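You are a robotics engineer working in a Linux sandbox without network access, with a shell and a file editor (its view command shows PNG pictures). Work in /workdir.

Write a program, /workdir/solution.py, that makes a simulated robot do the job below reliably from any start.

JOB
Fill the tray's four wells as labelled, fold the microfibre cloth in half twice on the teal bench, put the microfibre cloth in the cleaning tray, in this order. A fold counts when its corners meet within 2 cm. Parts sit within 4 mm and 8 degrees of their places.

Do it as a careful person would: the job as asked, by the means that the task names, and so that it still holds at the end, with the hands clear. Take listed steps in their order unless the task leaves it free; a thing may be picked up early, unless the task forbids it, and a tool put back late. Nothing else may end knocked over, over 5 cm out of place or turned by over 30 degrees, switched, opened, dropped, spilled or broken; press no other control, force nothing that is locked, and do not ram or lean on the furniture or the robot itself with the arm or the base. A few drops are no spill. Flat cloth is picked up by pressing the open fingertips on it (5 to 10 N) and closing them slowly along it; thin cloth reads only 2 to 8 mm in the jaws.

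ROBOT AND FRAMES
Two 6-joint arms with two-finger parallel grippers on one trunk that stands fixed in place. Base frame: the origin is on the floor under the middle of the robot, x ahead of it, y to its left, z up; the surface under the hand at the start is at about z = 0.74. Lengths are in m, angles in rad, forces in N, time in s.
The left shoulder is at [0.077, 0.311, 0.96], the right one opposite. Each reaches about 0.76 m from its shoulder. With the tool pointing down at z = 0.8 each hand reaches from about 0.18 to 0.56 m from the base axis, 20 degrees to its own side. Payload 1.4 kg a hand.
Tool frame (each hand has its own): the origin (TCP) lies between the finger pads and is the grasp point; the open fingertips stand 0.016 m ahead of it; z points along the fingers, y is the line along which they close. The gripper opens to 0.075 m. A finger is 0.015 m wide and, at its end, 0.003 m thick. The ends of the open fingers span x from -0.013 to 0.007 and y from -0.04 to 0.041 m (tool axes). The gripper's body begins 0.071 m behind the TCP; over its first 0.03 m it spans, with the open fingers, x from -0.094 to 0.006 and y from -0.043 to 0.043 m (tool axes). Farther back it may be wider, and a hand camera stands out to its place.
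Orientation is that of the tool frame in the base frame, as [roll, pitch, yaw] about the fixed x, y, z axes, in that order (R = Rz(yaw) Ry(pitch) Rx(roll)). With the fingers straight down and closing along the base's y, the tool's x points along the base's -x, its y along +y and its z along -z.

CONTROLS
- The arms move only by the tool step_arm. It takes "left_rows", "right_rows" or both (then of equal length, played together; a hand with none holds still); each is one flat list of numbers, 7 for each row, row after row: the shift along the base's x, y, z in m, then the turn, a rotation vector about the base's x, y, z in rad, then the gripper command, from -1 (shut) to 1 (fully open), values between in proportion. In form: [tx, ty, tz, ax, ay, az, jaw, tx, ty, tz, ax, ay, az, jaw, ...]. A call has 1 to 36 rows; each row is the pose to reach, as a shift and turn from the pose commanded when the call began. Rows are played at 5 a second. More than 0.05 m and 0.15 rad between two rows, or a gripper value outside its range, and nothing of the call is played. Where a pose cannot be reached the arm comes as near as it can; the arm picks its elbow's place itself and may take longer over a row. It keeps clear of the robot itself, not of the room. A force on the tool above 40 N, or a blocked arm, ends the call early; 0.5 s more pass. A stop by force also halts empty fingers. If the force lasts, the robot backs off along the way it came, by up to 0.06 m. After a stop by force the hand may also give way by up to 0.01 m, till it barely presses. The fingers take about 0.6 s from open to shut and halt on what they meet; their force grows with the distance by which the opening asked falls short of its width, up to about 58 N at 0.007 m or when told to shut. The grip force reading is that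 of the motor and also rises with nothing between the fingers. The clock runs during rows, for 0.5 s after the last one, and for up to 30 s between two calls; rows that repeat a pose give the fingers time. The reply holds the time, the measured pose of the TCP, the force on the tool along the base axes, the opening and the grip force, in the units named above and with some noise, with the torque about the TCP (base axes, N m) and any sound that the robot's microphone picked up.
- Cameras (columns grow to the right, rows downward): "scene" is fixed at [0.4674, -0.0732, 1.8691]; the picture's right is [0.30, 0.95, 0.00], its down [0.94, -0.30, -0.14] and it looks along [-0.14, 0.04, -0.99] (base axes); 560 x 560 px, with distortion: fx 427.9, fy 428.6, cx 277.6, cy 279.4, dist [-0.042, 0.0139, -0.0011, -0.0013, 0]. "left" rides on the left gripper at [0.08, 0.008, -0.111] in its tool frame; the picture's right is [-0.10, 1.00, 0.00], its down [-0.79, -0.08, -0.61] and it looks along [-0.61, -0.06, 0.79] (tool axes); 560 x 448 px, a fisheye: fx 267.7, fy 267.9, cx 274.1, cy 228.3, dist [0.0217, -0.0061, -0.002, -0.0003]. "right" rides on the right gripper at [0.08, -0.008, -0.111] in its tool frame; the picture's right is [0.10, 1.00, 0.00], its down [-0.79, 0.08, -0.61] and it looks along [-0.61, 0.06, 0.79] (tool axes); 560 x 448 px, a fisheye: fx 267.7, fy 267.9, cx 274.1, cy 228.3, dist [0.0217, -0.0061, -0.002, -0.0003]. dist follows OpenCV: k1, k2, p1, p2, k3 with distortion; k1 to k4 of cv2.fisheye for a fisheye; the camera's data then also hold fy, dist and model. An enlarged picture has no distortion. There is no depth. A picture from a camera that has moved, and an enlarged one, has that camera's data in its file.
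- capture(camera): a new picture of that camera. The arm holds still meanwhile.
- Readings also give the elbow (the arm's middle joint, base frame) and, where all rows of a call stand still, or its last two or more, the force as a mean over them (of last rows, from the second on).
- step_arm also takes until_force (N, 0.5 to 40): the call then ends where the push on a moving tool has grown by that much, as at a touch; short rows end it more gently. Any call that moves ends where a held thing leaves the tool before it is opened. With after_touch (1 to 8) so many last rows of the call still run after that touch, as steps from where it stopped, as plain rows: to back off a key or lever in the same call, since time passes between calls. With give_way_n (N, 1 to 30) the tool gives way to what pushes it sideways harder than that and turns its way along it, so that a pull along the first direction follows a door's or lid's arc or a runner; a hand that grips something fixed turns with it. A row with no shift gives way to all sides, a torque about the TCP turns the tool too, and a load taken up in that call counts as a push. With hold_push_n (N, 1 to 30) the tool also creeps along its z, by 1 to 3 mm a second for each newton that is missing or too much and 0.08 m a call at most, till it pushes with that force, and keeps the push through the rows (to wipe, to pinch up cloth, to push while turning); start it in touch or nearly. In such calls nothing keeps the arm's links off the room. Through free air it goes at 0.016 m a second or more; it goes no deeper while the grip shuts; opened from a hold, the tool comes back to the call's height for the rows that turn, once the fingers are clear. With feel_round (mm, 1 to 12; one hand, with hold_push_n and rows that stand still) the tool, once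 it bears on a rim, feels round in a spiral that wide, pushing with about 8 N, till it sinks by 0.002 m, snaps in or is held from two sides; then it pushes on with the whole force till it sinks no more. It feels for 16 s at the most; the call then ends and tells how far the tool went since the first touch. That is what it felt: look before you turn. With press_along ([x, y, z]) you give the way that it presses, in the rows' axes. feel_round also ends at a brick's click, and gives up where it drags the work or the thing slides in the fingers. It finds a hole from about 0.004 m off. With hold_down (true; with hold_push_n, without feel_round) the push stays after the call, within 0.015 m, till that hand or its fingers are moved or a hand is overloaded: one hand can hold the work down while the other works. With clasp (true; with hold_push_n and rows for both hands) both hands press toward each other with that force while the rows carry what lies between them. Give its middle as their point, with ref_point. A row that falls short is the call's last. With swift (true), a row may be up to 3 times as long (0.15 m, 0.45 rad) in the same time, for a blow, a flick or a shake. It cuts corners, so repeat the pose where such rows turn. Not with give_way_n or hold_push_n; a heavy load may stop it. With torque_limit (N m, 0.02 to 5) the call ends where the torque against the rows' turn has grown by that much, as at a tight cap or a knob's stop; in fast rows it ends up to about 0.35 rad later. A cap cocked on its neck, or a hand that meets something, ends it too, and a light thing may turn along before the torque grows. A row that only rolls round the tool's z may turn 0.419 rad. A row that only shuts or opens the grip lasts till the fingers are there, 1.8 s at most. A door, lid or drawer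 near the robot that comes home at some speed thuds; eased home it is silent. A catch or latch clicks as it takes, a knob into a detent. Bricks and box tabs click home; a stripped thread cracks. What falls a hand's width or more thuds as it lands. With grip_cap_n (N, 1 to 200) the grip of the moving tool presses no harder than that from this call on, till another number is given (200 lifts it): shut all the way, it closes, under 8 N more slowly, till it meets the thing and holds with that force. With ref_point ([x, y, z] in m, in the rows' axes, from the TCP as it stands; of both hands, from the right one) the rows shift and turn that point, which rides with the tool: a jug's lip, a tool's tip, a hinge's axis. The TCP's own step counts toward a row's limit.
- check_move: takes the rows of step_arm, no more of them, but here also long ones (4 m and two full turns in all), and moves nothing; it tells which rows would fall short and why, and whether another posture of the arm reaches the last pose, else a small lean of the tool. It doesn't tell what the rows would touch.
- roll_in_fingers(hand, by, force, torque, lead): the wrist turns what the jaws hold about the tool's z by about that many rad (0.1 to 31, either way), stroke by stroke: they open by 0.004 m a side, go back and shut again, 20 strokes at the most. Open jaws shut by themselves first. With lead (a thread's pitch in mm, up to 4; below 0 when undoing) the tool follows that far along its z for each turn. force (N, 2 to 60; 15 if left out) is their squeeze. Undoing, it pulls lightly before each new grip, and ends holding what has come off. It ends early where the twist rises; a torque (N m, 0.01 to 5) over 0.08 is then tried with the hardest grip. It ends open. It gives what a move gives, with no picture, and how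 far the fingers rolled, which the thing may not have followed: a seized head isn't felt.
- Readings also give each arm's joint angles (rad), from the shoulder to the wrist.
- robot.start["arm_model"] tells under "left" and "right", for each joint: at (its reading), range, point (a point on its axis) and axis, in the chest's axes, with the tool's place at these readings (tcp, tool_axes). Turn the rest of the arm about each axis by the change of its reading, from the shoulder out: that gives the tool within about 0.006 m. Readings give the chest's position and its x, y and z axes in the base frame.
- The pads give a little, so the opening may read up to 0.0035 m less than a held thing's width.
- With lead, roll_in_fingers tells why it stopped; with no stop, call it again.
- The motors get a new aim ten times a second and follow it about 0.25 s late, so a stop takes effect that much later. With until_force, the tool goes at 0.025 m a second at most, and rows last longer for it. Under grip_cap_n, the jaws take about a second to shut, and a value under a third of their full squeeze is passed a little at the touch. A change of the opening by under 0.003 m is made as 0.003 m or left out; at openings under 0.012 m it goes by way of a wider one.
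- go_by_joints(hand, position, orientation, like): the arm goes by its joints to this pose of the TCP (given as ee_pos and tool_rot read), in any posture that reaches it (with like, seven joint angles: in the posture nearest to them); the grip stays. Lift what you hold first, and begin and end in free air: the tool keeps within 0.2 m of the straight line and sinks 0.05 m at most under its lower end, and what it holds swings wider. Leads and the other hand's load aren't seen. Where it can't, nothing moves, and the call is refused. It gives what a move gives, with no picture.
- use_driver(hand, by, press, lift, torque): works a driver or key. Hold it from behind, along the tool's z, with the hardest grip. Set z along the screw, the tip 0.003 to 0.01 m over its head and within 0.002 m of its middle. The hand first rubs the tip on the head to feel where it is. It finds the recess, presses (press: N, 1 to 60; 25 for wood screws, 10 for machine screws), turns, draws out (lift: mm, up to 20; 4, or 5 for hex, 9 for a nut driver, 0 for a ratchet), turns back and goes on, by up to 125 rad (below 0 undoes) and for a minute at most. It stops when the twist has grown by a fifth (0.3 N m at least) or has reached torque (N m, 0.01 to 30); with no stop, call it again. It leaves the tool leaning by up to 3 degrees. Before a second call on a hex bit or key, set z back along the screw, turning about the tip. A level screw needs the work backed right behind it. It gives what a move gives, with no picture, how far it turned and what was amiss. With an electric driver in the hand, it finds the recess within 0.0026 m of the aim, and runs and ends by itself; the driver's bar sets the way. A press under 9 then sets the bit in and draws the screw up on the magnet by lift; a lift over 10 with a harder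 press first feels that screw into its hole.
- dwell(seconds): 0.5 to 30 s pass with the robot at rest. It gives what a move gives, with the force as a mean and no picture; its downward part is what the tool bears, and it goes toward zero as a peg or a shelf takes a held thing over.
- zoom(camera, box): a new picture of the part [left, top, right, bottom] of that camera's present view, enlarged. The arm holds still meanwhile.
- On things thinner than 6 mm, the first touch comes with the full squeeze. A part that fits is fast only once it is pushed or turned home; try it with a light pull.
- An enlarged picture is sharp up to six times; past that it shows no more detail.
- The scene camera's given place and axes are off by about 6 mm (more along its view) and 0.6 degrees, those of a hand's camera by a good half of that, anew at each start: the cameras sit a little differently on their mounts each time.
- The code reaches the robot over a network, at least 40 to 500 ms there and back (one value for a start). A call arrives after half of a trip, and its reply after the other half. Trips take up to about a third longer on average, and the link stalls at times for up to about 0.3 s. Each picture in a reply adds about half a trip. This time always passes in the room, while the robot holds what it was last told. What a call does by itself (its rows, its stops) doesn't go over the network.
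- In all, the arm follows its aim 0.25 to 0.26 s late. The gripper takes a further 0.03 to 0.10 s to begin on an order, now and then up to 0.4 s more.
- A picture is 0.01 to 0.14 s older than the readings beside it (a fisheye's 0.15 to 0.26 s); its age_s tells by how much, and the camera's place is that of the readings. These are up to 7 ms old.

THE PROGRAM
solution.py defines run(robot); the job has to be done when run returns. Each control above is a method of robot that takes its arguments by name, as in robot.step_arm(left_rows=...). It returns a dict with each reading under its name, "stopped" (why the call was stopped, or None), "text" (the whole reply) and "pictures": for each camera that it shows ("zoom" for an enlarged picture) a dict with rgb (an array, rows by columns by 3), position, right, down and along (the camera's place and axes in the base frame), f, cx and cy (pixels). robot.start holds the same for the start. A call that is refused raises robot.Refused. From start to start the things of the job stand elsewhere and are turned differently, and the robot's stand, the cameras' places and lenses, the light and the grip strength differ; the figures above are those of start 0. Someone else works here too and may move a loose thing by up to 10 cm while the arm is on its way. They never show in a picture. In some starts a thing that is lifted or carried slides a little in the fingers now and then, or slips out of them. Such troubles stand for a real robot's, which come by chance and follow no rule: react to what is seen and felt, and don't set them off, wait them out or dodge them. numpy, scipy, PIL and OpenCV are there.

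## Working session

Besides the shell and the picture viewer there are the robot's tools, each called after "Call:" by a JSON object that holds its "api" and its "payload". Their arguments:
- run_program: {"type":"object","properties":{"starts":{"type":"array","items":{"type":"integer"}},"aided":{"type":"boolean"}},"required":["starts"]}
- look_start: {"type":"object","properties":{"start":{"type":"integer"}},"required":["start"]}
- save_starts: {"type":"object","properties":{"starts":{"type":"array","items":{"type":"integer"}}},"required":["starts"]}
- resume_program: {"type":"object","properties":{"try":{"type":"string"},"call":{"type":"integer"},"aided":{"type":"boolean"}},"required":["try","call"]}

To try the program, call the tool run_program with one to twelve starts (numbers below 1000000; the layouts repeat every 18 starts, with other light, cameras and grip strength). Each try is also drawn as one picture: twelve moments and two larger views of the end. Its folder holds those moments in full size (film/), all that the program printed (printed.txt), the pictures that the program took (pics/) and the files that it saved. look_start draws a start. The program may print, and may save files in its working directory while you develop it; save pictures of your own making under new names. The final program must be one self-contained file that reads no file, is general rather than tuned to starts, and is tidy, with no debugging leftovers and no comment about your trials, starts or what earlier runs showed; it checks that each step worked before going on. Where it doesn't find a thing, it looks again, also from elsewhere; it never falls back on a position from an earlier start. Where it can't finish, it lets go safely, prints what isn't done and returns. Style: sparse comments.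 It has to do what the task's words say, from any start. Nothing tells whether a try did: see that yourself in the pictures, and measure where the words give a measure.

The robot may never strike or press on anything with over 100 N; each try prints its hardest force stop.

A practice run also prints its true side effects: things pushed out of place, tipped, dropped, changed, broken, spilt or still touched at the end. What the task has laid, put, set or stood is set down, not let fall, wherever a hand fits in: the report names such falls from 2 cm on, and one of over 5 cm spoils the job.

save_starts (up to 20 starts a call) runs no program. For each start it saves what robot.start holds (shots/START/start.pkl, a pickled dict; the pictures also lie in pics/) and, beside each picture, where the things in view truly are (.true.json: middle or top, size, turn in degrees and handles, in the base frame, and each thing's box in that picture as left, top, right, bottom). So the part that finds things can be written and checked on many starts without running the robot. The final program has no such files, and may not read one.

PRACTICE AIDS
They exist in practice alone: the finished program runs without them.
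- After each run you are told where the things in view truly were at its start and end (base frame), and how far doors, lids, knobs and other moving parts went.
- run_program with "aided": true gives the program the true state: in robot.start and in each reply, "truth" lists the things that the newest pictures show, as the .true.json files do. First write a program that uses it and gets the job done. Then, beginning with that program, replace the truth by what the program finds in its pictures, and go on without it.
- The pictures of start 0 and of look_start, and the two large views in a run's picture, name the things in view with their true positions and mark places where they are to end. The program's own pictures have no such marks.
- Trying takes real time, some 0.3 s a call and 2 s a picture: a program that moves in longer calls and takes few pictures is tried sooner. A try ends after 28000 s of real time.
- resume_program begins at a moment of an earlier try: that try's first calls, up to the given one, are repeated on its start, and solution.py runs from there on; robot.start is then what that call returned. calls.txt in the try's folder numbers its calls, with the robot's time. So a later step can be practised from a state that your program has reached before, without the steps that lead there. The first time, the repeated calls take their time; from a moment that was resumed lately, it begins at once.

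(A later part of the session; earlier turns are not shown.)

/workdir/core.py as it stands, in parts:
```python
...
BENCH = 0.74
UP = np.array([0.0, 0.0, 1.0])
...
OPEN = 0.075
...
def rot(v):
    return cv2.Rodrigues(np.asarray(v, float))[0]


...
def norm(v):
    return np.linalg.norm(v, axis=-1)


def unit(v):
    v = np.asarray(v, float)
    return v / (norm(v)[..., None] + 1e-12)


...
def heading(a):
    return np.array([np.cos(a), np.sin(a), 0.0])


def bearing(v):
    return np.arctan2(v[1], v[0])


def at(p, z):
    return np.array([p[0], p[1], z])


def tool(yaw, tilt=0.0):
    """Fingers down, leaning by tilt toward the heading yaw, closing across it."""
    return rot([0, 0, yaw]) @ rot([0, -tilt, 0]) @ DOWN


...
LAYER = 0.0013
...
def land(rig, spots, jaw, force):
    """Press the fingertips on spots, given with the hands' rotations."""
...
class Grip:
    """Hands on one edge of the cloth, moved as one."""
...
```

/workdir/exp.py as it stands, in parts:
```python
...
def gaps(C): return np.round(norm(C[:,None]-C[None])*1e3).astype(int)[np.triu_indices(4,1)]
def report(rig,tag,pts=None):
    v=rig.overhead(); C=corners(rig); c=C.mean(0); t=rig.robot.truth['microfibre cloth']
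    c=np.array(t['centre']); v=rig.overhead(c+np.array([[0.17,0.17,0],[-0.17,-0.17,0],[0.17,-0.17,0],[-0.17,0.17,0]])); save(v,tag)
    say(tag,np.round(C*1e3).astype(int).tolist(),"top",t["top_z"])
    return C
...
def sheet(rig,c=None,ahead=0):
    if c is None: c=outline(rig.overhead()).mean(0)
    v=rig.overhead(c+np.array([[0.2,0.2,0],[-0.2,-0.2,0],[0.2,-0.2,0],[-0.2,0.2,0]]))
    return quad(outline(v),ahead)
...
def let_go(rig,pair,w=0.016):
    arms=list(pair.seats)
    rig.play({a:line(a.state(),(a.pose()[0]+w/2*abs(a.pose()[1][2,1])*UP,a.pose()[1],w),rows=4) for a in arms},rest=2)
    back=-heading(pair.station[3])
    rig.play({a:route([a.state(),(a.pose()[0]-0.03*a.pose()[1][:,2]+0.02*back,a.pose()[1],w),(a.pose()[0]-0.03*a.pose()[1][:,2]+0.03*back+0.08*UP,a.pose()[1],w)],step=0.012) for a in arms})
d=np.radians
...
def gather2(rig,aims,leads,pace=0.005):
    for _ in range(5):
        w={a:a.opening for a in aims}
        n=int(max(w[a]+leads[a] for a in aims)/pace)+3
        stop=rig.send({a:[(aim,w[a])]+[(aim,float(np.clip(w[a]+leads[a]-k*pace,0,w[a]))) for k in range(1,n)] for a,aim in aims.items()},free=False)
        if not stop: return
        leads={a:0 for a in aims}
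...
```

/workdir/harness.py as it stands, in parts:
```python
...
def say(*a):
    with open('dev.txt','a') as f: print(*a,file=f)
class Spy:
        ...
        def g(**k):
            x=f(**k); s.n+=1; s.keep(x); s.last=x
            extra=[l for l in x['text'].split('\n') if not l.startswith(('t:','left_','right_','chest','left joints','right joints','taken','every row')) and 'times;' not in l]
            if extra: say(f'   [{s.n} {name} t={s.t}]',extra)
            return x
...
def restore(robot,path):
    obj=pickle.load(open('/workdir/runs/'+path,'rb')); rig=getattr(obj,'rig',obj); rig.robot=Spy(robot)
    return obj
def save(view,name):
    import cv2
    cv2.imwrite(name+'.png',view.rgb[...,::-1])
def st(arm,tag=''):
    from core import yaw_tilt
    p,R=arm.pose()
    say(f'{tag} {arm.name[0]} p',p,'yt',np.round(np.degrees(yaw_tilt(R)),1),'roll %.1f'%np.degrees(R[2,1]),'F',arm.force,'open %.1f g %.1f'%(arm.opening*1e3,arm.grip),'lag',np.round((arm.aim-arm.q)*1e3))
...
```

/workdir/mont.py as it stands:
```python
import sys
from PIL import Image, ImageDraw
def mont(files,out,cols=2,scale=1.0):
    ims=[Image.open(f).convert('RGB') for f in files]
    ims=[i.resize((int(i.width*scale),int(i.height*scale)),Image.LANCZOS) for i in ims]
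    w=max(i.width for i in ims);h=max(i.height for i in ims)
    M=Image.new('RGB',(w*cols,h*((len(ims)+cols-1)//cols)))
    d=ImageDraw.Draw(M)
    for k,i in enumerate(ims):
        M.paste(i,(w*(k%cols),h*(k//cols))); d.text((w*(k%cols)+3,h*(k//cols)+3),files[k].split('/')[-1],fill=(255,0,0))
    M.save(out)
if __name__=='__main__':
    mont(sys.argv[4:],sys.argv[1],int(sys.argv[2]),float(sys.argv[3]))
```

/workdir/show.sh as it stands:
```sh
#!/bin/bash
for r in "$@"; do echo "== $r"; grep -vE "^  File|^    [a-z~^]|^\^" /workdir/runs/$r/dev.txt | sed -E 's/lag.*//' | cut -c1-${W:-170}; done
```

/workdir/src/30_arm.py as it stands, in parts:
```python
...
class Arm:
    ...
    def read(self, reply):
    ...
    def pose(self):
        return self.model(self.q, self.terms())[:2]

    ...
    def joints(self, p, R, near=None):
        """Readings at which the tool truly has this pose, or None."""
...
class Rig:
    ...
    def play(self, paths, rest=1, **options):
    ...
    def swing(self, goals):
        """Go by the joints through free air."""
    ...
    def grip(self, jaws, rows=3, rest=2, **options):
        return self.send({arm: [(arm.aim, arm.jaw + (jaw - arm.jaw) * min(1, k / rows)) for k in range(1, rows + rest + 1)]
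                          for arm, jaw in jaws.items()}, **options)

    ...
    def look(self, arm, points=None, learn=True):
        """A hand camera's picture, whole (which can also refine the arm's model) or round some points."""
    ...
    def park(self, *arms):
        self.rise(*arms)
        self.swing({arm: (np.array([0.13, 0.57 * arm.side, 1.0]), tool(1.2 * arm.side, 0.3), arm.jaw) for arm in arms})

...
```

Call:
{"api": "run_program", "payload": {"starts": [58,76,94,65,29,47,10,28,46], "aided": true}}

```text
start 58: the program ran to its end; ended at 201 s after 100 calls; force stops 0; side effects: none; picture: runs/030_start58/film.png
truly, at the start (base frame, m): air blower middle [0.396, 0.413, 0.792], turned -144.0 degrees; screen cleaner middle [0.246, 0.412, 0.794], turned 70.0 degrees; dust brush middle [0.322, 0.306, 0.781], turned 153.0 degrees; swab tube middle [0.263, 0.275, 0.779], turned -58.0 degrees; microfibre cloth middle [0.447, 0.114, 0.742], its own corners [[0.288, 0.27, 0.741], [0.288, -0.043, 0.741], [0.607, -0.039, 0.741], [0.604, 0.266, 0.741]], 98% lying open; teal bench top [0.498, -0.225, 0.74], turned -90.0 degrees; tray top [0.313, -0.215, 0.744], turned -90.0 degrees; cleaning tray middle [0.35, -0.215, 0.754], turned -90.0 degrees
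truly, at the end (base frame, m): air blower middle [0.396, 0.413, 0.792], turned -144.0 degrees; screen cleaner middle [0.246, 0.412, 0.794], turned 70.0 degrees; dust brush middle [0.322, 0.306, 0.781], turned 153.0 degrees; swab tube middle [0.263, 0.275, 0.779], turned -58.0 degrees; microfibre cloth middle [0.335, 0.01, 0.747], its own corners [[0.434, 0.067, 0.741], [0.414, 0.077, 0.742], [0.412, 0.082, 0.744], [0.402, 0.08, 0.741]], 26% lying open; teal bench top [0.498, -0.225, 0.74], turned -90.0 degrees; tray top [0.313, -0.215, 0.744], turned -90.0 degrees; bridge bar middle [0.214, -0.615, 0.745], turned -90.0 degrees; thumb nut middle [0.27, -0.615, 0.747], turned 0.0 degrees; white phone middle [0.283, -0.49, 0.745], turned -90.0 degrees; thumb nut middle [0.328, -0.615, 0.747], turned 0.0 degrees; pressure plate middle [0.283, -0.74, 0.748], turned -90.0 degrees; green pad middle [0.423, -0.45, 0.744], turned 0.0 degrees; red pad middle [0.423, -0.78, 0.744], turned 0.0 degrees

start 76: the program ran to its end; ended at 183 s after 98 calls; force stops 0; side effects: none; picture: runs/030_start76/film.png
truly, at the start (base frame, m): air blower middle [0.396, 0.413, 0.792], turned -144.0 degrees; screen cleaner middle [0.246, 0.412, 0.794], turned 70.0 degrees; dust brush middle [0.322, 0.306, 0.781], turned 153.0 degrees; swab tube middle [0.263, 0.275, 0.779], turned -58.0 degrees; microfibre cloth middle [0.447, 0.114, 0.742], its own corners [[0.288, 0.27, 0.741], [0.288, -0.043, 0.741], [0.607, -0.039, 0.741], [0.604, 0.266, 0.741]], 98% lying open; teal bench top [0.498, -0.225, 0.74], turned -90.0 degrees; tray top [0.313, -0.215, 0.744], turned -90.0 degrees; cleaning tray middle [0.35, -0.215, 0.754], turned -90.0 degrees
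truly, at the end (base frame, m): air blower middle [0.396, 0.413, 0.792], turned -144.0 degrees; screen cleaner middle [0.246, 0.412, 0.794], turned 70.0 degrees; dust brush middle [0.322, 0.306, 0.781], turned 153.0 degrees; swab tube middle [0.263, 0.275, 0.779], turned -58.0 degrees; microfibre cloth middle [0.407, 0.045, 0.747], its own corners [[0.487, 0.115, 0.741], [0.509, 0.082, 0.741], [0.495, 0.107, 0.741], [0.47, 0.119, 0.741]], 26% lying open; teal bench top [0.498, -0.225, 0.74], turned -90.0 degrees; tray top [0.313, -0.215, 0.744], turned -90.0 degrees; bridge bar middle [0.214, -0.615, 0.745], turned -90.0 degrees; thumb nut middle [0.27, -0.615, 0.747], turned 0.0 degrees; white phone middle [0.283, -0.49, 0.745], turned -90.0 degrees; thumb nut middle [0.328, -0.615, 0.747], turned 0.0 degrees; pressure plate middle [0.283, -0.74, 0.748], turned -90.0 degrees; green pad middle [0.423, -0.45, 0.744], turned 0.0 degrees; red pad middle [0.423, -0.78, 0.744], turned 0.0 degrees

start 94: the program ran to its end; ended at 195 s after 97 calls; force stops 0; side effects: none; picture: runs/030_start94/film.png
truly, at the start (base frame, m): air blower middle [0.396, 0.413, 0.792], turned -144.0 degrees; screen cleaner middle [0.246, 0.412, 0.794], turned 70.0 degrees; dust brush middle [0.322, 0.306, 0.781], turned 153.0 degrees; swab tube middle [0.263, 0.275, 0.779], turned -58.0 degrees; microfibre cloth middle [0.447, 0.114, 0.742], its own corners [[0.288, 0.27, 0.741], [0.288, -0.043, 0.741], [0.607, -0.039, 0.741], [0.604, 0.266, 0.741]], 98% lying open; teal bench top [0.498, -0.225, 0.74], turned -90.0 degrees; tray top [0.313, -0.215, 0.744], turned -90.0 degrees; cleaning tray middle [0.35, -0.215, 0.754], turned -90.0 degrees
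truly, at the end (base frame, m): air blower middle [0.396, 0.413, 0.792], turned -144.0 degrees; screen cleaner middle [0.246, 0.412, 0.794], turned 70.0 degrees; dust brush middle [0.322, 0.306, 0.781], turned 153.0 degrees; swab tube middle [0.263, 0.275, 0.779], turned -58.0 degrees; microfibre cloth middle [0.369, 0.024, 0.749], its own corners [[0.445, 0.1, 0.741], [0.46, 0.086, 0.741], [0.444, 0.105, 0.742], [0.409, 0.099, 0.741]], 25% lying open; teal bench top [0.498, -0.225, 0.74], turned -90.0 degrees; tray top [0.313, -0.215, 0.744], turned -90.0 degrees; bridge bar middle [0.214, -0.615, 0.745], turned -90.0 degrees; thumb nut middle [0.27, -0.615, 0.747], turned 0.0 degrees; white phone middle [0.283, -0.49, 0.745], turned -90.0 degrees; thumb nut middle [0.328, -0.615, 0.747], turned 0.0 degrees; pressure plate middle [0.283, -0.74, 0.748], turned -90.0 degrees; green pad middle [0.423, -0.45, 0.744], turned 0.0 degrees; red pad middle [0.423, -0.78, 0.744], turned 0.0 degrees

start 65: the program ran to its end; ended at 184 s after 97 calls; force stops 0; side effects: none; picture: runs/030_start65/film.png
truly, at the start (base frame, m): air blower middle [0.444, 0.444, 0.792], turned -100.0 degrees; screen cleaner middle [0.265, 0.491, 0.794], turned -112.0 degrees; dust brush middle [0.248, 0.429, 0.781], turned -83.0 degrees; swab tube middle [0.235, 0.329, 0.779], turned -120.0 degrees; microfibre cloth middle [0.398, 0.103, 0.742], its own corners [[0.239, 0.259, 0.741], [0.239, -0.054, 0.741], [0.558, -0.049, 0.741], [0.554, 0.256, 0.741]], 96% lying open; teal bench top [0.498, -0.225, 0.74], turned -90.0 degrees; tray top [0.313, -0.215, 0.744], turned -90.0 degrees; cleaning tray middle [0.35, -0.215, 0.754], turned -90.0 degrees
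truly, at the end (base frame, m): air blower middle [0.444, 0.444, 0.792], turned -100.0 degrees; screen cleaner middle [0.265, 0.491, 0.794], turned -112.0 degrees; dust brush middle [0.248, 0.429, 0.781], turned -83.0 degrees; swab tube middle [0.235, 0.329, 0.779], turned -120.0 degrees; microfibre cloth middle [0.403, 0.058, 0.75], its own corners [[0.466, 0.136, 0.741], [0.482, 0.13, 0.741], [0.49, 0.128, 0.741], [0.451, 0.128, 0.741]], 23% lying open; teal bench top [0.498, -0.225, 0.74], turned -90.0 degrees; tray top [0.313, -0.215, 0.744], turned -90.0 degrees; bridge bar middle [0.214, -0.615, 0.745], turned -90.0 degrees; thumb nut middle [0.27, -0.615, 0.747], turned 0.0 degrees; white phone middle [0.283, -0.49, 0.745], turned -90.0 degrees; thumb nut middle [0.328, -0.615, 0.747], turned 0.0 degrees; pressure plate middle [0.283, -0.74, 0.748], turned -90.0 degrees; green pad middle [0.423, -0.45, 0.744], turned 0.0 degrees; red pad middle [0.423, -0.78, 0.744], turned 0.0 degrees

start 29: the program ran to its end; ended at 183 s after 99 calls; force stops 0; side effects: none; picture: runs/030_start29/film.png
truly, at the start (base frame, m): air blower middle [0.444, 0.444, 0.792], turned -100.0 degrees; screen cleaner middle [0.265, 0.491, 0.794], turned -112.0 degrees; dust brush middle [0.248, 0.429, 0.781], turned -83.0 degrees; swab tube middle [0.235, 0.329, 0.779], turned -120.0 degrees; microfibre cloth middle [0.398, 0.103, 0.742], its own corners [[0.239, 0.259, 0.741], [0.239, -0.054, 0.741], [0.558, -0.049, 0.741], [0.554, 0.256, 0.741]], 96% lying open; teal bench top [0.498, -0.225, 0.74], turned -90.0 degrees; tray top [0.313, -0.215, 0.744], turned -90.0 degrees; cleaning tray middle [0.35, -0.215, 0.754], turned -90.0 degrees
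truly, at the end (base frame, m): air blower middle [0.444, 0.444, 0.792], turned -100.0 degrees; screen cleaner middle [0.265, 0.491, 0.794], turned -112.0 degrees; dust brush middle [0.248, 0.429, 0.781], turned -83.0 degrees; swab tube middle [0.235, 0.329, 0.779], turned -120.0 degrees; microfibre cloth middle [0.398, 0.048, 0.749], its own corners [[0.502, 0.084, 0.741], [0.475, 0.127, 0.741], [0.474, 0.125, 0.743], [0.453, 0.121, 0.741]], 27% lying open; teal bench top [0.498, -0.225, 0.74], turned -90.0 degrees; tray top [0.313, -0.215, 0.744], turned -90.0 degrees; bridge bar middle [0.214, -0.615, 0.745], turned -90.0 degrees; thumb nut middle [0.27, -0.615, 0.747], turned 0.0 degrees; white phone middle [0.283, -0.49, 0.745], turned -90.0 degrees; thumb nut middle [0.328, -0.615, 0.747], turned 0.0 degrees; pressure plate middle [0.283, -0.74, 0.748], turned -90.0 degrees; green pad middle [0.423, -0.45, 0.744], turned 0.0 degrees; red pad middle [0.423, -0.78, 0.744], turned 0.0 degrees

start 47: the program ran to its end; ended at 190 s after 99 calls; force stops 0; side effects: none; picture: runs/030_start47/film.png
truly, at the start (base frame, m): air blower middle [0.444, 0.444, 0.792], turned -100.0 degrees; screen cleaner middle [0.265, 0.491, 0.794], turned -112.0 degrees; dust brush middle [0.248, 0.429, 0.781], turned -83.0 degrees; swab tube middle [0.235, 0.329, 0.779], turned -120.0 degrees; microfibre cloth middle [0.398, 0.103, 0.742], its own corners [[0.239, 0.259, 0.741], [0.239, -0.054, 0.741], [0.558, -0.049, 0.741], [0.554, 0.256, 0.741]], 96% lying open; teal bench top [0.498, -0.225, 0.74], turned -90.0 degrees; tray top [0.313, -0.215, 0.744], turned -90.0 degrees; cleaning tray middle [0.35, -0.215, 0.754], turned -90.0 degrees
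truly, at the end (base frame, m): air blower middle [0.444, 0.444, 0.792], turned -100.0 degrees; screen cleaner middle [0.265, 0.491, 0.794], turned -112.0 degrees; dust brush middle [0.248, 0.429, 0.781], turned -83.0 degrees; swab tube middle [0.235, 0.329, 0.779], turned -120.0 degrees; microfibre cloth middle [0.404, 0.056, 0.751], its own corners [[0.475, 0.131, 0.741], [0.478, 0.13, 0.741], [0.481, 0.133, 0.743], [0.437, 0.122, 0.741]], 24% lying open; teal bench top [0.498, -0.225, 0.74], turned -90.0 degrees; tray top [0.313, -0.215, 0.744], turned -90.0 degrees; bridge bar middle [0.214, -0.615, 0.745], turned -90.0 degrees; thumb nut middle [0.27, -0.615, 0.747], turned 0.0 degrees; white phone middle [0.283, -0.49, 0.745], turned -90.0 degrees; thumb nut middle [0.328, -0.615, 0.747], turned 0.0 degrees; pressure plate middle [0.283, -0.74, 0.748], turned -90.0 degrees; green pad middle [0.423, -0.45, 0.744], turned 0.0 degrees; red pad middle [0.423, -0.78, 0.744], turned 0.0 degrees

start 10: the program ran to its end; ended at 168 s after 96 calls; force stops 0; side effects: none; picture: runs/030_start10/film.png
truly, at the start (base frame, m): air blower middle [0.205, 0.399, 0.792], turned -126.0 degrees; screen cleaner middle [0.426, 0.351, 0.794], turned -79.0 degrees; dust brush middle [0.328, 0.337, 0.781], turned 8.0 degrees; swab tube middle [0.248, 0.232, 0.779], turned -112.0 degrees; microfibre cloth middle [0.441, 0.057, 0.742], its own corners [[0.249, 0.17, 0.741], [0.324, -0.133, 0.741], [0.633, -0.053, 0.741], [0.557, 0.242, 0.741]], 99% lying open; teal bench top [0.498, -0.275, 0.74], turned -90.0 degrees; tray top [0.313, -0.265, 0.744], turned -90.0 degrees; cleaning tray middle [0.35, -0.265, 0.754], turned -90.0 degrees
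truly, at the end (base frame, m): air blower middle [0.205, 0.399, 0.792], turned -126.0 degrees; screen cleaner middle [0.426, 0.351, 0.794], turned -79.0 degrees; dust brush middle [0.328, 0.337, 0.781], turned 8.0 degrees; swab tube middle [0.248, 0.232, 0.779], turned -112.0 degrees; microfibre cloth middle [0.411, 0.059, 0.749], its own corners [[0.485, 0.143, 0.742], [0.487, 0.126, 0.743], [0.488, 0.12, 0.744], [0.465, 0.141, 0.741]], 24% lying open; teal bench top [0.498, -0.275, 0.74], turned -90.0 degrees; tray top [0.313, -0.265, 0.744], turned -90.0 degrees; bridge bar middle [0.214, -0.665, 0.745], turned -90.0 degrees; white phone middle [0.283, -0.54, 0.745], turned -90.0 degrees; thumb nut middle [0.27, -0.665, 0.747], turned 0.0 degrees; thumb nut middle [0.328, -0.665, 0.747], turned 0.0 degrees; pressure plate middle [0.283, -0.79, 0.748], turned -90.0 degrees; green pad middle [0.423, -0.5, 0.744], turned 0.0 degrees

start 28: the program ran to its end; ended at 175 s after 96 calls; force stops 0; side effects: none; picture: runs/030_start28/film.png
truly, at the start (base frame, m): air blower middle [0.205, 0.399, 0.792], turned -126.0 degrees; screen cleaner middle [0.426, 0.351, 0.794], turned -79.0 degrees; dust brush middle [0.328, 0.337, 0.781], turned 8.0 degrees; swab tube middle [0.248, 0.232, 0.779], turned -112.0 degrees; microfibre cloth middle [0.441, 0.057, 0.742], its own corners [[0.249, 0.17, 0.741], [0.324, -0.133, 0.741], [0.633, -0.053, 0.741], [0.557, 0.242, 0.741]], 99% lying open; teal bench top [0.498, -0.275, 0.74], turned -90.0 degrees; tray top [0.313, -0.265, 0.744], turned -90.0 degrees; cleaning tray middle [0.35, -0.265, 0.754], turned -90.0 degrees
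truly, at the end (base frame, m): air blower middle [0.205, 0.399, 0.792], turned -126.0 degrees; screen cleaner middle [0.426, 0.351, 0.794], turned -79.0 degrees; dust brush middle [0.328, 0.337, 0.781], turned 8.0 degrees; swab tube middle [0.248, 0.232, 0.779], turned -112.0 degrees; microfibre cloth middle [0.39, 0.243, 0.758], its own corners [[0.309, 0.269, 0.741], [0.333, 0.282, 0.741], [0.326, 0.304, 0.741], [0.288, 0.271, 0.755]], 18% lying open; teal bench top [0.498, -0.275, 0.74], turned -90.0 degrees; tray top [0.313, -0.265, 0.744], turned -90.0 degrees; bridge bar middle [0.214, -0.665, 0.745], turned -90.0 degrees; white phone middle [0.283, -0.54, 0.745], turned -90.0 degrees; thumb nut middle [0.27, -0.665, 0.747], turned 0.0 degrees; thumb nut middle [0.328, -0.665, 0.747], turned 0.0 degrees; pressure plate middle [0.283, -0.79, 0.748], turned -90.0 degrees; green pad middle [0.423, -0.5, 0.744], turned 0.0 degrees

start 46: the program ran to its end; ended at 205 s after 98 calls; force stops 0; side effects: none; picture: runs/030_start46/film.png
truly, at the start (base frame, m): air blower middle [0.205, 0.399, 0.792], turned -126.0 degrees; screen cleaner middle [0.426, 0.351, 0.794], turned -79.0 degrees; dust brush middle [0.328, 0.337, 0.781], turned 8.0 degrees; swab tube middle [0.248, 0.232, 0.779], turned -112.0 degrees; microfibre cloth middle [0.441, 0.057, 0.742], its own corners [[0.249, 0.17, 0.741], [0.324, -0.133, 0.741], [0.633, -0.053, 0.741], [0.557, 0.242, 0.741]], 99% lying open; teal bench top [0.498, -0.275, 0.74], turned -90.0 degrees; tray top [0.313, -0.265, 0.744], turned -90.0 degrees; cleaning tray middle [0.35, -0.265, 0.754], turned -90.0 degrees
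truly, at the end (base frame, m): air blower middle [0.205, 0.399, 0.792], turned -126.0 degrees; screen cleaner middle [0.426, 0.351, 0.794], turned -79.0 degrees; dust brush middle [0.328, 0.337, 0.781], turned 8.0 degrees; swab tube middle [0.248, 0.232, 0.779], turned -112.0 degrees; microfibre cloth middle [0.406, 0.066, 0.751], its own corners [[0.481, 0.149, 0.744], [0.487, 0.131, 0.742], [0.488, 0.133, 0.743], [0.449, 0.138, 0.741]], 23% lying open; teal bench top [0.498, -0.275, 0.74], turned -90.0 degrees; tray top [0.313, -0.265, 0.744], turned -90.0 degrees; bridge bar middle [0.214, -0.665, 0.745], turned -90.0 degrees; white phone middle [0.283, -0.54, 0.745], turned -90.0 degrees; thumb nut middle [0.27, -0.665, 0.747], turned 0.0 degrees; thumb nut middle [0.328, -0.665, 0.747], turned 0.0 degrees; pressure plate middle [0.283, -0.79, 0.748], turned -90.0 degrees; green pad middle [0.423, -0.5, 0.744], turned 0.0 degrees
```

```bash
cd /workdir; for s in 58 76 94 65 29 47 10 28 46; do echo == $s v$(( (s/18)%3 )); grep -E "^(gathered|FOLD|slip|sv|sl |   \[|core)" runs/030_start$s/dev.txt | sed -E 's/lag.*//; s/the commanded.*//; s/out of reach, approached as far as the arm can//' | cut -c1-130; done; python mont.py tmp/m.png 9 0.28 $(for t in fe sgl se; do for s in 58 76 94 65 29 47 10 28 46; do echo runs/030_start$s/$t.png; done; done)
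```

```text
== 58 v0
gathered halves near/far L,R [124. 124. 122. 125.]
FOLD1 near-far L [ 0.  1. -2.] R [ 0.  0. -2.]
   [76 step_arm t=151.9] ['stopped in row 11 (right hand): the held thing left the tool; 
   [77 step_arm t=154.3] ['stopped in row 4 (left hand): the held thing left the tool; 
   [78 step_arm t=156.2] ['stopped in row 3 (left hand): the held thing left the tool; 
   [79 step_arm t=158.2] ['stopped in row 3 (left hand): the held thing left the tool; 
   [80 step_arm t=159.6] ['stopped in row 1 (left hand): the held thing left the tool; 
slip [16. -0.]
sv [[540, 111, 747], [555, 116, 766], [565, 123, 768], [536, 115, 765]] top 0.926
sl [[516, 109, 741], [500, 120, 741], [501, 126, 743], [478, 113, 741]] top 0.795
FOLD2 [22 27 35  6 12 11] [[-20.0, 10.0, 1.0], [-22.0, 15.0, 3.0], [-32.0, 13.0, 0.0]]
== 76 v1
gathered halves near/far L,R [124. 124. 122. 127.]
FOLD1 near-far L [ 0.  3. -2.] R [-32.  -2.   0.]
   [76 step_arm t=147.1] ['stopped in row 14 (right hand): the held thing left the tool; 
slip [3. 8.]
sv [[558, 111, 761], [556, 68, 744], [566, 93, 753], [541, 112, 767]] top 0.925
sl [[488, 117, 741], [518, 83, 742], [506, 108, 741], [470, 120, 741]] top 0.773
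FOLD2 [40 11 17 29 54 28] [[22.0, -33.0, 0.0], [8.0, -8.0, 0.0], [-17.0, 4.0, 0.0]]
== 94 v2
gathered halves near/far L,R [124. 121. 120. 126.]
FOLD1 near-far L [ 4. -1. -1.] R [-9. -5. -1.]
   [75 step_arm t=148.9] ['stopped in row 9 (right hand): the held thing left the tool; 
slip [ 1. 10.]
sv [[518, 118, 763], [546, 101, 750], [561, 115, 765], [518, 104, 765]] top 0.924
sl [[460, 124, 741], [512, 103, 741], [500, 125, 741], [452, 112, 741]] top 0.78
FOLD2 [21  5 36 25 53 36] [[15.0, -14.0, 0.0], [-1.0, 5.0, 1.0], [-36.0, -1.0, 0.0]]
== 65 v0
gathered halves near/far L,R [125. 121. 122. 126.]
FOLD1 near-far L [ 2. -1. -2.] R [-5.  1. -2.]
   [76 step_arm t=144.1] ['stopped in row 11 (right hand): the held thing left the tool; 
slip [8. 0.]
sv [[548, 130, 772], [557, 124, 769], [562, 125, 771], [537, 121, 772]] top 0.931
sl [[468, 135, 741], [483, 129, 741], [493, 127, 741], [454, 128, 741]] top 0.779
FOLD2 [17 25 17  8 31 39] [[16.0, -6.0, 0.0], [24.0, -8.0, 0.0], [-15.0, -8.0, 0.0]]
== 29 v1
gathered halves near/far L,R [125. 121. 121. 126.]
FOLD1 near-far L [-4.  7. -1.] R [ 2.  6. -1.]
   [78 step_arm t=147.0] ['stopped in row 11 (right hand): the held thing left the tool; 
slip [9. 2.]
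sv [[509, 69, 741], [538, 112, 758], [541, 117, 761], [524, 106, 759]] top 0.927
sl [[505, 87, 741], [478, 130, 741], [484, 133, 742], [455, 123, 741]] top 0.778
FOLD2 [51 50 61  3 23 21] [[-27.0, 43.0, 0.0], [-28.0, 41.0, 2.0], [-49.0, 37.0, 0.0]]
== 47 v2
   [42 step_arm t=70.0] ['stopped in row 17 (right hand): the held thing left the tool; 
gathered halves near/far L,R [126. 122. 120. 127.]
FOLD1 near-far L [ 0.  6. -2.] R [ 2.  6. -1.]
   [77 step_arm t=146.5] ['stopped in row 9 (right hand): the held thing left the tool; 
   [78 step_arm t=149.5] ['stopped in row 6 (right hand): the held thing left the tool; 
slip [14.  1.]
sv [[556, 129, 773], [557, 128, 775], [561, 129, 779], [533, 118, 782]] top 0.93
sl [[475, 131, 741], [479, 129, 742], [493, 129, 741], [438, 121, 741]] top 0.777
FOLD2 [ 3  7 39  5 42 45] [[3.0, -1.0, 0.0], [6.0, 2.0, 2.0], [-38.0, -9.0, 0.0]]
== 10 v0
gathered halves near/far L,R [124. 124. 123. 125.]
FOLD1 near-far L [ 0.  1. -2.] R [-5.  1. -2.]
slip [4. 2.]
sv [[548, 130, 757], [546, 108, 758], [564, 104, 762], [528, 124, 761]] top 0.918
sl [[484, 143, 742], [487, 126, 743], [493, 121, 743], [465, 141, 741]] top 0.781
FOLD2 [17 23 20  6 27 31] [[2.0, -17.0, 1.0], [3.0, -23.0, 2.0], [-20.0, -2.0, -1.0]]
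== 28 v1
gathered halves near/far L,R [125. 123. 123. 125.]
FOLD1 near-far L [-12.   5.   0.] R [-1.  3. -2.]
slip [2. 2.]
sv [[529, 142, 764], [547, 116, 763], [562, 123, 765], [527, 137, 768]] top 0.922
sl [[473, 153, 741], [484, 127, 742], [488, 133, 744], [443, 154, 741]] top 0.779
FOLD2 [27 39 25 23 48 52] [[24.0, 13.0, 0.0], [17.0, 35.0, 0.0], [-21.0, 2.0, 14.0]]
== 46 v2
gathered halves near/far L,R [124. 123. 128. 124.]
FOLD1 near-far L [-16.   0. -19.] R [-7.  2. -2.]
slip [5. 2.]
sv [[553, 137, 763], [561, 121, 764], [565, 120, 765], [542, 129, 770]] top 0.92
sl [[481, 150, 742], [488, 131, 742], [493, 135, 743], [451, 137, 741]] top 0.778
FOLD2 [19 17 34  2 39 39] [[6.0, -18.0, -2.0], [7.0, -16.0, -1.0], [-32.0, -11.0, -3.0]]
```

View /workdir/tmp/m.png

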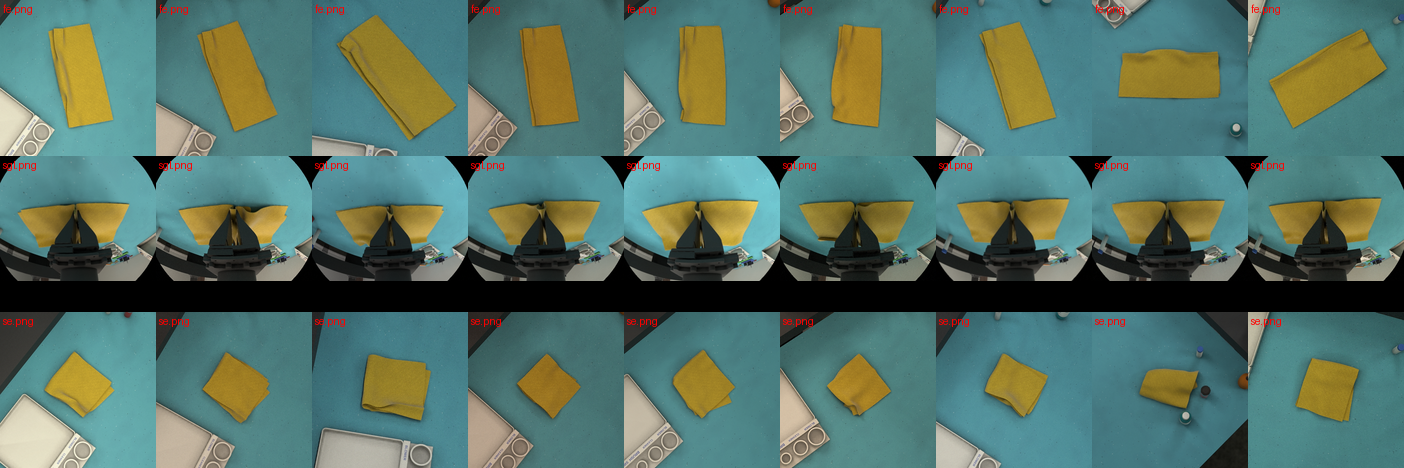

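```bash
cd /workdir; python - <<'EOF'
from PIL import Image, ImageDraw
fs=['028_start62','028_start80','028_start11','030_start65','030_start10','030_start28','030_start47','030_start46']
M=Image.new('RGB',(1440,640))
for k,f in enumerate(fs):
    M.paste(Image.open(f'runs/{f}/sgl.png').crop((205,125,325,232)).resize((360,320),Image.BICUBIC),(360*(k%4),320*(k//4))); ImageDraw.Draw(M).text((360*(k%4)+3,320*(k//4)+3),f,fill=(255,0,0))
M.save('tmp/m.png')
EOF
```

```text
(no output)
```

View /workdir/tmp/m.png

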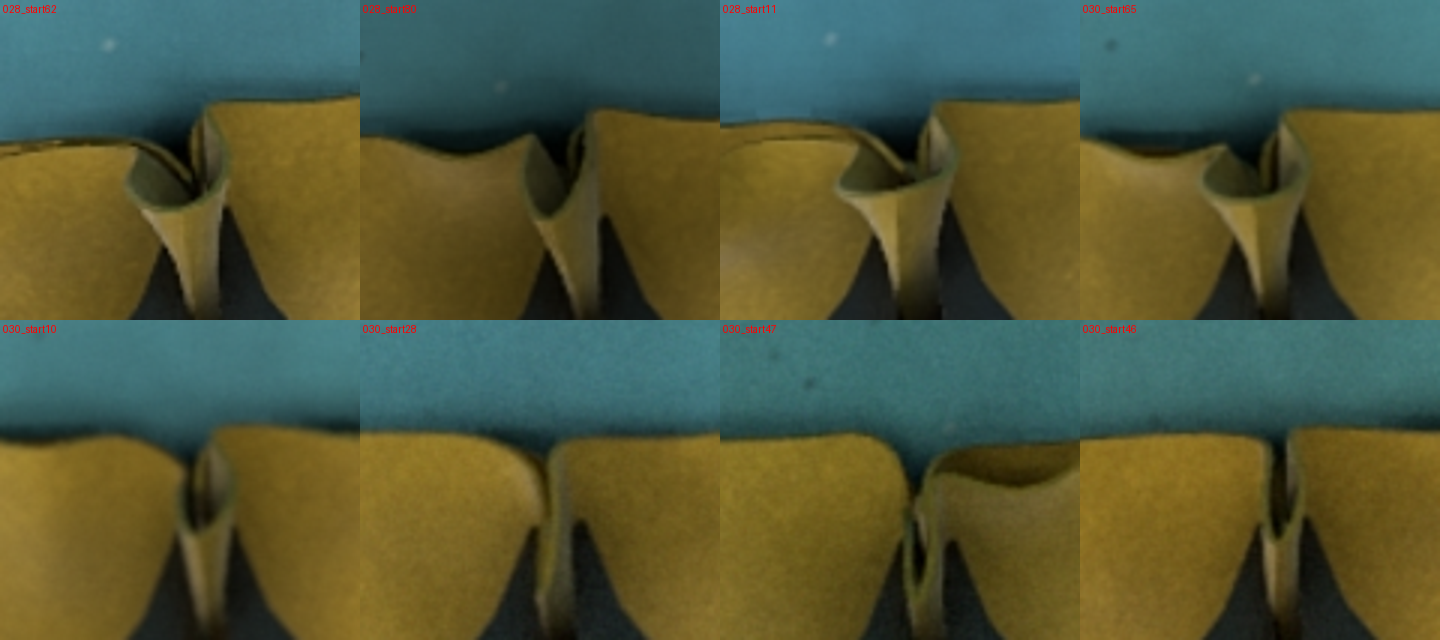

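```bash
cd /workdir; cat >> exp.py <<'EOF'
def hp(a,m,ahead,roll,tilt,flip=1):
    R=rot(ahead*UP)@rot([0,-roll,0])@tool(flip*np.pi/2,tilt)
    return m-R@[0.002,0,0.013],R,a.jaw
def go(rig,a,keys,step=0.015,flip=1,rest=1):
    rows=[]
    for k0,k1 in zip(keys,keys[1:]):
        k0,k1=np.array(k0,float),np.array(k1,float); ch=k1-k0
        n=int(max(norm(ch[:3])/step,np.abs(ch[3:]).max()/0.07))+1
        rows+=[k0+ch*i/n for i in range(1,n+1)]
    rows=np.array(rows)
    for r in rows:
        while a.joints(*hp(a,r[:3]+[0.005,0,0],*r[3:],flip)[:2]) is None and r[4]<1.1: r[4]+=0.05
    apart=np.abs(np.arange(len(rows))[:,None]-np.arange(len(rows))); rows[:,4]=(rows[:,4]-0.07*apart).max(1)
    rig.play({a:[hp(a,r[:3],*r[3:],flip) for r in rows]},rest); return rows[-1]
def watch(rig,a,target,tag,frm,z=0.87,pitch=1.1,dist=0.2):
    u=heading(frm); R=tool(frm+np.pi,pitch-0.65); p=at(target+dist*u,z)
    try: rig.swing({a:(p,R,OPEN)}); save(rig.look(a,learn=False),tag)
    except Trouble as e: say(e)
def centre_pinch(rig,th,inset=0.02,tilt=44,w=0.074):
    Rr=rig.right
    C=sheet(rig,ahead=th); ey=unit(at(C[3]-C[2],0)); ex=np.cross(ey,UP)
    far=(C[2]+C[3])/2; width=(far-(C[0]+C[1])/2)@ex
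    G={Rr:(at(far-(width-inset)*ex,BENCH+2*LAYER),tool(bearing(ex),d(tilt)))}
    rig.swing({a:(at(g[0],0.84),g[1],w) for a,g in G.items()})
    aims=land(rig,G,w,9); report(rig,'sp'); gather2(rig,aims,{Rr:0}); rig.grip({Rr:0},1,2,free=False); st(Rr,'shut'); report(rig,'sg')
    p,R=Rr.pose(); return np.r_[p+R@[0.002,0,0.013],bearing(ex)-np.pi/2,0,d(tilt)]
def rel(C,th): return np.round((C-C[0])@rot(th*UP)*1e3)[1:].tolist()
EOF
cat > solution.py <<'EOF'
import sys; sys.path.insert(0,'/workdir')
from exp import *
@guarded
def run(robot):
    rig=restore(robot,'028_start80/cp_f1.pkl'); L,Rr=rig.arms
    k=centre_pinch(rig,d(46)); th=d(20); u=heading(th); end=np.array([0.33,0.0,BENCH])
    k=go(rig,Rr,[k,k+[0.02,0.02,0.12,0,0,0],k+[0.04,0.04,0.21,0,0,-0.7]]); C=report(rig,'su'); st(Rr,'up')
    k=go(rig,Rr,[k,np.r_[end+0.22*u+0.21*UP,th,0.3,0.0]]); C=report(rig,'sv'); st(Rr,'v'); say(rel(C,th))
    watch(rig,L,k[:3],'w0',d(120),z=0.84,pitch=1.55)
    hang=k[2]-C[:,2].min(); say('hang',hang)
    S=lambda s,h,r: np.r_[end+s*u+h*UP,th,r,0]
    for n,key in enumerate([S(0.19,hang-0.008,0.35),S(0.12,hang-0.05,0.5),S(0.025,0.025,0.75),S(0,0.012,0.75)]):
        k=go(rig,Rr,[k,key],0.012); C=report(rig,'l%d'%n); say(rel(C,th)); save(rig.look(L,learn=False),'w%d'%(n+1))
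    rig.park(L); let_go(rig,Grip(rig,[Rr],th)); rig.park(Rr); C=report(rig,'se'); say('FOLD2',gaps(C),rel(C,th))
EOF
grep CHECK runs/028_start*/dev.txt | grep f1
```

```text
runs/028_start11/dev.txt:CHECKPOINT f1 call 63 t 93.3
runs/028_start29/dev.txt:CHECKPOINT f1 call 64 t 99.5
runs/028_start47/dev.txt:CHECKPOINT f1 call 62 t 107.7
runs/028_start62/dev.txt:CHECKPOINT f1 call 62 t 120.7
runs/028_start80/dev.txt:CHECKPOINT f1 call 63 t 111.0
runs/028_start98/dev.txt:CHECKPOINT f1 call 62 t 109.2
```

Call:
{"api": "resume_program", "payload": {"try": "028_start80", "call": 63, "aided": true}}

```text
start 80: the program ran to its end; ended at 137 s after 13 calls; force stops 0; side effects: ct cloth is still touched; picture: runs/031_start80/film.png
truly, at the start (base frame, m): air blower middle [0.382, 0.44, 0.792], turned 157.0 degrees; screen cleaner middle [0.41, 0.37, 0.794], turned 46.0 degrees; dust brush middle [0.308, 0.456, 0.781], turned 148.0 degrees; swab tube middle [0.241, 0.297, 0.779], turned -90.0 degrees; microfibre cloth middle [0.428, 0.105, 0.742], its own corners [[0.246, 0.233, 0.741], [0.296, -0.075, 0.741], [0.61, -0.02, 0.741], [0.558, 0.281, 0.741]], 99% lying open; teal bench top [0.498, -0.225, 0.74], turned -90.0 degrees; tray top [0.313, -0.215, 0.744], turned -90.0 degrees; cleaning tray middle [0.35, -0.215, 0.754], turned -90.0 degrees
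truly, at the end (base frame, m): air blower middle [0.382, 0.44, 0.792], turned 157.0 degrees; screen cleaner middle [0.41, 0.37, 0.794], turned 46.0 degrees; dust brush middle [0.308, 0.456, 0.781], turned 148.0 degrees; swab tube middle [0.241, 0.297, 0.779], turned -90.0 degrees; microfibre cloth middle [0.444, 0.067, 0.744], its own corners [[0.38, 0.215, 0.741], [0.586, -0.01, 0.741], [0.586, -0.01, 0.743], [0.382, 0.213, 0.743]], 42% lying open; teal bench top [0.498, -0.225, 0.74], turned -90.0 degrees; tray top [0.313, -0.215, 0.744], turned -90.0 degrees; cleaning tray middle [0.35, -0.215, 0.754], turned -90.0 degrees
```

```bash
cd /workdir; ./show.sh 031_start80; cd runs/031_start80; python ../../mont.py /workdir/tmp/m.png 3 0.75 w0.png w1.png w2.png w3.png w4.png se.png
```

```text
== 031_start80
sp [[394, 232, 741], [617, 4, 741], [617, 5, 743], [395, 230, 743]] top 0.755
shut r p [0.4106 0.0361 0.7586] yt [46.5 45.3] roll 1.3 F [ 0.1 -2.4 11.8] open 4.2 g 54.8 
sg [[380, 215, 741], [586, -10, 741], [586, -10, 743], [382, 213, 743]] top 0.774
bot)
         ~^^^^^^^
                ~~~~~~~~^^^^^^^^^^^^^^^^^^^^^^^^^^^^^^^^^^^
core.OutOfReach: the right hand cannot reach [0.44 0.08 0.93]
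Traceback (most recent call last):
  File "/workdir/runs/031_start80/../../mont.py", line 13, in <module>
    mont(sys.argv[4:],sys.argv[1],int(sys.argv[2]),float(sys.argv[3]))
    ~~~~^^^^^^^^^^^^^^^^^^^^^^^^^^^^^^^^^^^^^^^^^^^^^^^^^^^^^^^^^^^^^^
  File "/workdir/runs/031_start80/../../mont.py", line 4, in mont
    ims=[Image.open(f).convert('RGB') for f in files]
         ~~~~~~~~~~^^^
FileNotFoundError: [Errno 2] No such file or directory: 'w0.png'
```

View /workdir/tmp/m.png

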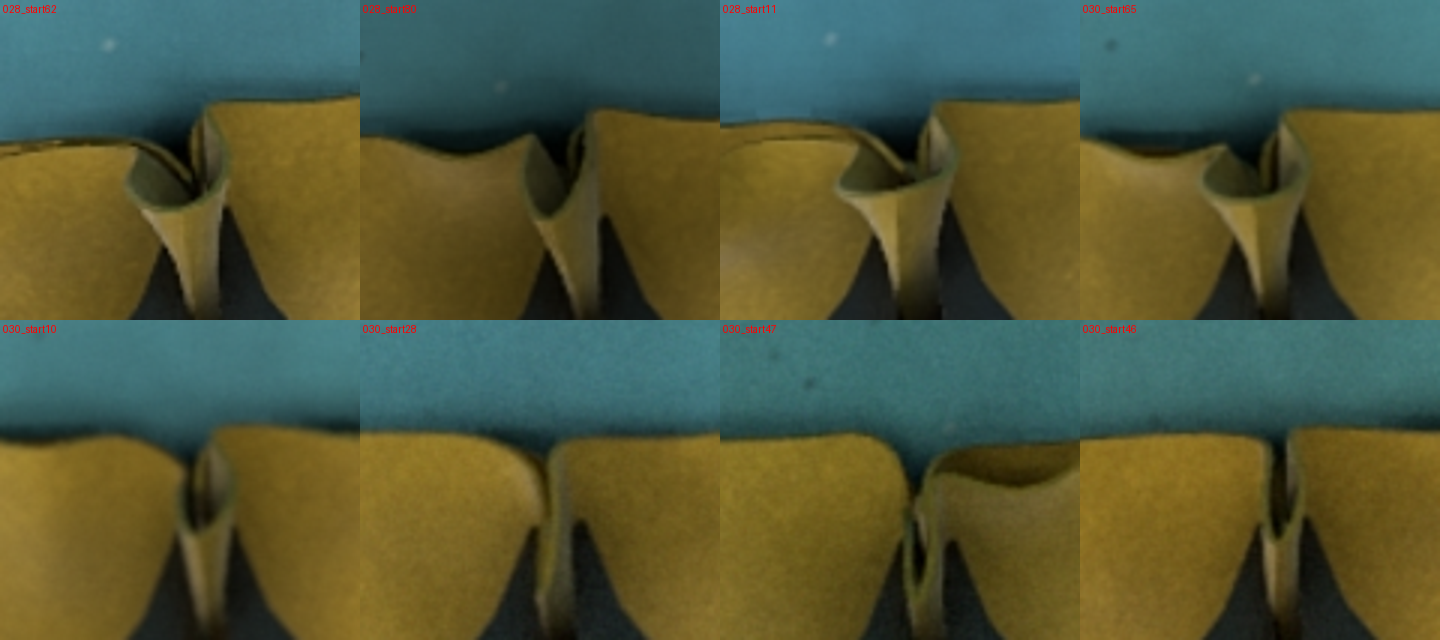

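```bash
cd /workdir; python - <<'EOF'
s=open('solution.py').read()
s=s.replace("k+[0.02,0.02,0.12,0,0,0],k+[0.04,0.04,0.21,0,0,-0.7]","k+[0.02,0.02,0.12,0,0,0],k+[0.02,0.02,0.21,0,0,0]").replace("[0.33,0.0,BENCH]","[0.31,-0.02,BENCH]").replace("th,0.3,0.0]","th,0.6,0.0]").replace("0.008,0.35","0.008,0.5")
open('solution.py','w').write(s)
EOF
rm tmp/m.png
```

```text
(no output)
```

Call:
{"api": "resume_program", "payload": {"try": "028_start80", "call": 63, "aided": true}}

```text
start 80: the program ran to its end; ended at 196 s after 44 calls; force stops 0; side effects: none; picture: runs/032_start80/film.png
truly, at the start (base frame, m): air blower middle [0.382, 0.44, 0.792], turned 157.0 degrees; screen cleaner middle [0.41, 0.37, 0.794], turned 46.0 degrees; dust brush middle [0.308, 0.456, 0.781], turned 148.0 degrees; swab tube middle [0.241, 0.297, 0.779], turned -90.0 degrees; microfibre cloth middle [0.428, 0.105, 0.742], its own corners [[0.246, 0.233, 0.741], [0.296, -0.075, 0.741], [0.61, -0.02, 0.741], [0.558, 0.281, 0.741]], 99% lying open; teal bench top [0.498, -0.225, 0.74], turned -90.0 degrees; tray top [0.313, -0.215, 0.744], turned -90.0 degrees; cleaning tray middle [0.35, -0.215, 0.754], turned -90.0 degrees
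truly, at the end (base frame, m): air blower middle [0.382, 0.44, 0.792], turned 157.0 degrees; screen cleaner middle [0.41, 0.37, 0.794], turned 46.0 degrees; dust brush middle [0.308, 0.456, 0.781], turned 148.0 degrees; swab tube middle [0.241, 0.297, 0.779], turned -90.0 degrees; microfibre cloth middle [0.386, -0.001, 0.748], its own corners [[0.491, 0.024, 0.743], [0.491, 0.005, 0.745], [0.49, 0.017, 0.746], [0.48, 0.027, 0.741]], 24% lying open; teal bench top [0.498, -0.225, 0.74], turned -90.0 degrees; tray top [0.313, -0.215, 0.744], turned -90.0 degrees; bridge bar middle [0.214, -0.615, 0.745], turned -90.0 degrees; thumb nut middle [0.27, -0.615, 0.747], turned 0.0 degrees; white phone middle [0.283, -0.49, 0.745], turned -90.0 degrees; thumb nut middle [0.328, -0.615, 0.747], turned 0.0 degrees; pressure plate middle [0.283, -0.74, 0.748], turned -90.0 degrees; green pad middle [0.423, -0.45, 0.744], turned 0.0 degrees; red pad middle [0.423, -0.78, 0.744], turned 0.0 degrees
```

```bash
cd /workdir; ./show.sh 032_start80; cd runs/032_start80; python ../../mont.py /workdir/tmp/m.png 3 0.75 w0.png w1.png w2.png w3.png w4.png se.png 2>&1 | tail -1
```

```text
== 032_start80
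sp [[394, 232, 741], [617, 4, 741], [617, 4, 743], [395, 230, 743]] top 0.755
shut r p [0.417  0.0357 0.7591] yt [45.8 44.7] roll 1.4 F [-3.5 -2.  11.1] open 4.5 g 55.1 
sg [[384, 214, 741], [592, -8, 741], [593, -8, 743], [385, 212, 743]] top 0.774
su [[469, 100, 774], [485, 84, 776], [486, 85, 780], [453, 120, 785]] top 0.973
up r p [0.4369 0.0561 0.96  ] yt [44.6 42.9] roll 0.0 F [-0.4 -0.5 -3.5] open 4.2 g 54.8 
sv [[553, 47, 761], [548, 28, 768], [554, 40, 771], [541, 54, 765]] top 0.963
v r p [0.5089 0.0541 0.9556] yt [108.9   0.5] roll -31.8 F [5.8 6.4 1.3] open 4.2 g 54.7 
[[-11.0, -16.0, 7.0], [-1.0, -7.0, 10.0], [-9.0, 11.0, 4.0]]
hang 0.18899999999999995
l0 [[528, 41, 741], [516, 21, 741], [523, 33, 745], [514, 47, 741]] top 0.939
[[-18.0, -15.0, 0.0], [-7.0, -6.0, 4.0], [-11.0, 10.0, 0.0]]
l1 [[527, 35, 741], [523, 11, 741], [526, 21, 743], [509, 47, 741]] top 0.898
[[-12.0, -21.0, 0.0], [-6.0, -13.0, 2.0], [-13.0, 17.0, 0.0]]
l2 [[504, 29, 741], [504, 10, 743], [504, 22, 744], [489, 34, 741]] top 0.784
[[-6.0, -18.0, 2.0], [-2.0, -7.0, 3.0], [-12.0, 10.0, 0.0]]
   [33 step_arm t=171.8] ["right hand out of reach, approached as far as the arm can: row 3 (row 3: the arm would meet the robot's body; short by 0.004 m and 0.0 rad)"]
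l3 [[491, 24, 742], [492, 5, 744], [491, 17, 746], [480, 27, 741]] top 0.775
[[-6.0, -18.0, 2.0], [-2.0, -7.0, 4.0], [-9.0, 7.0, -1.0]]
   [40 step_arm t=185.1] ["right hand out of reach, approached as far as the arm can: row 1 (row 1: the arm would meet the robot's body; short by 0.011 m and 0.017 rad)"]
se [[491, 24, 743], [491, 5, 745], [490, 17, 746], [480, 27, 741]] top 0.775
FOLD2 [19  8 12 12 25 15] [[-6.0, -18.0, 2.0], [-3.0, -6.0, 3.0], [-9.0, 7.0, -2.0]]
```

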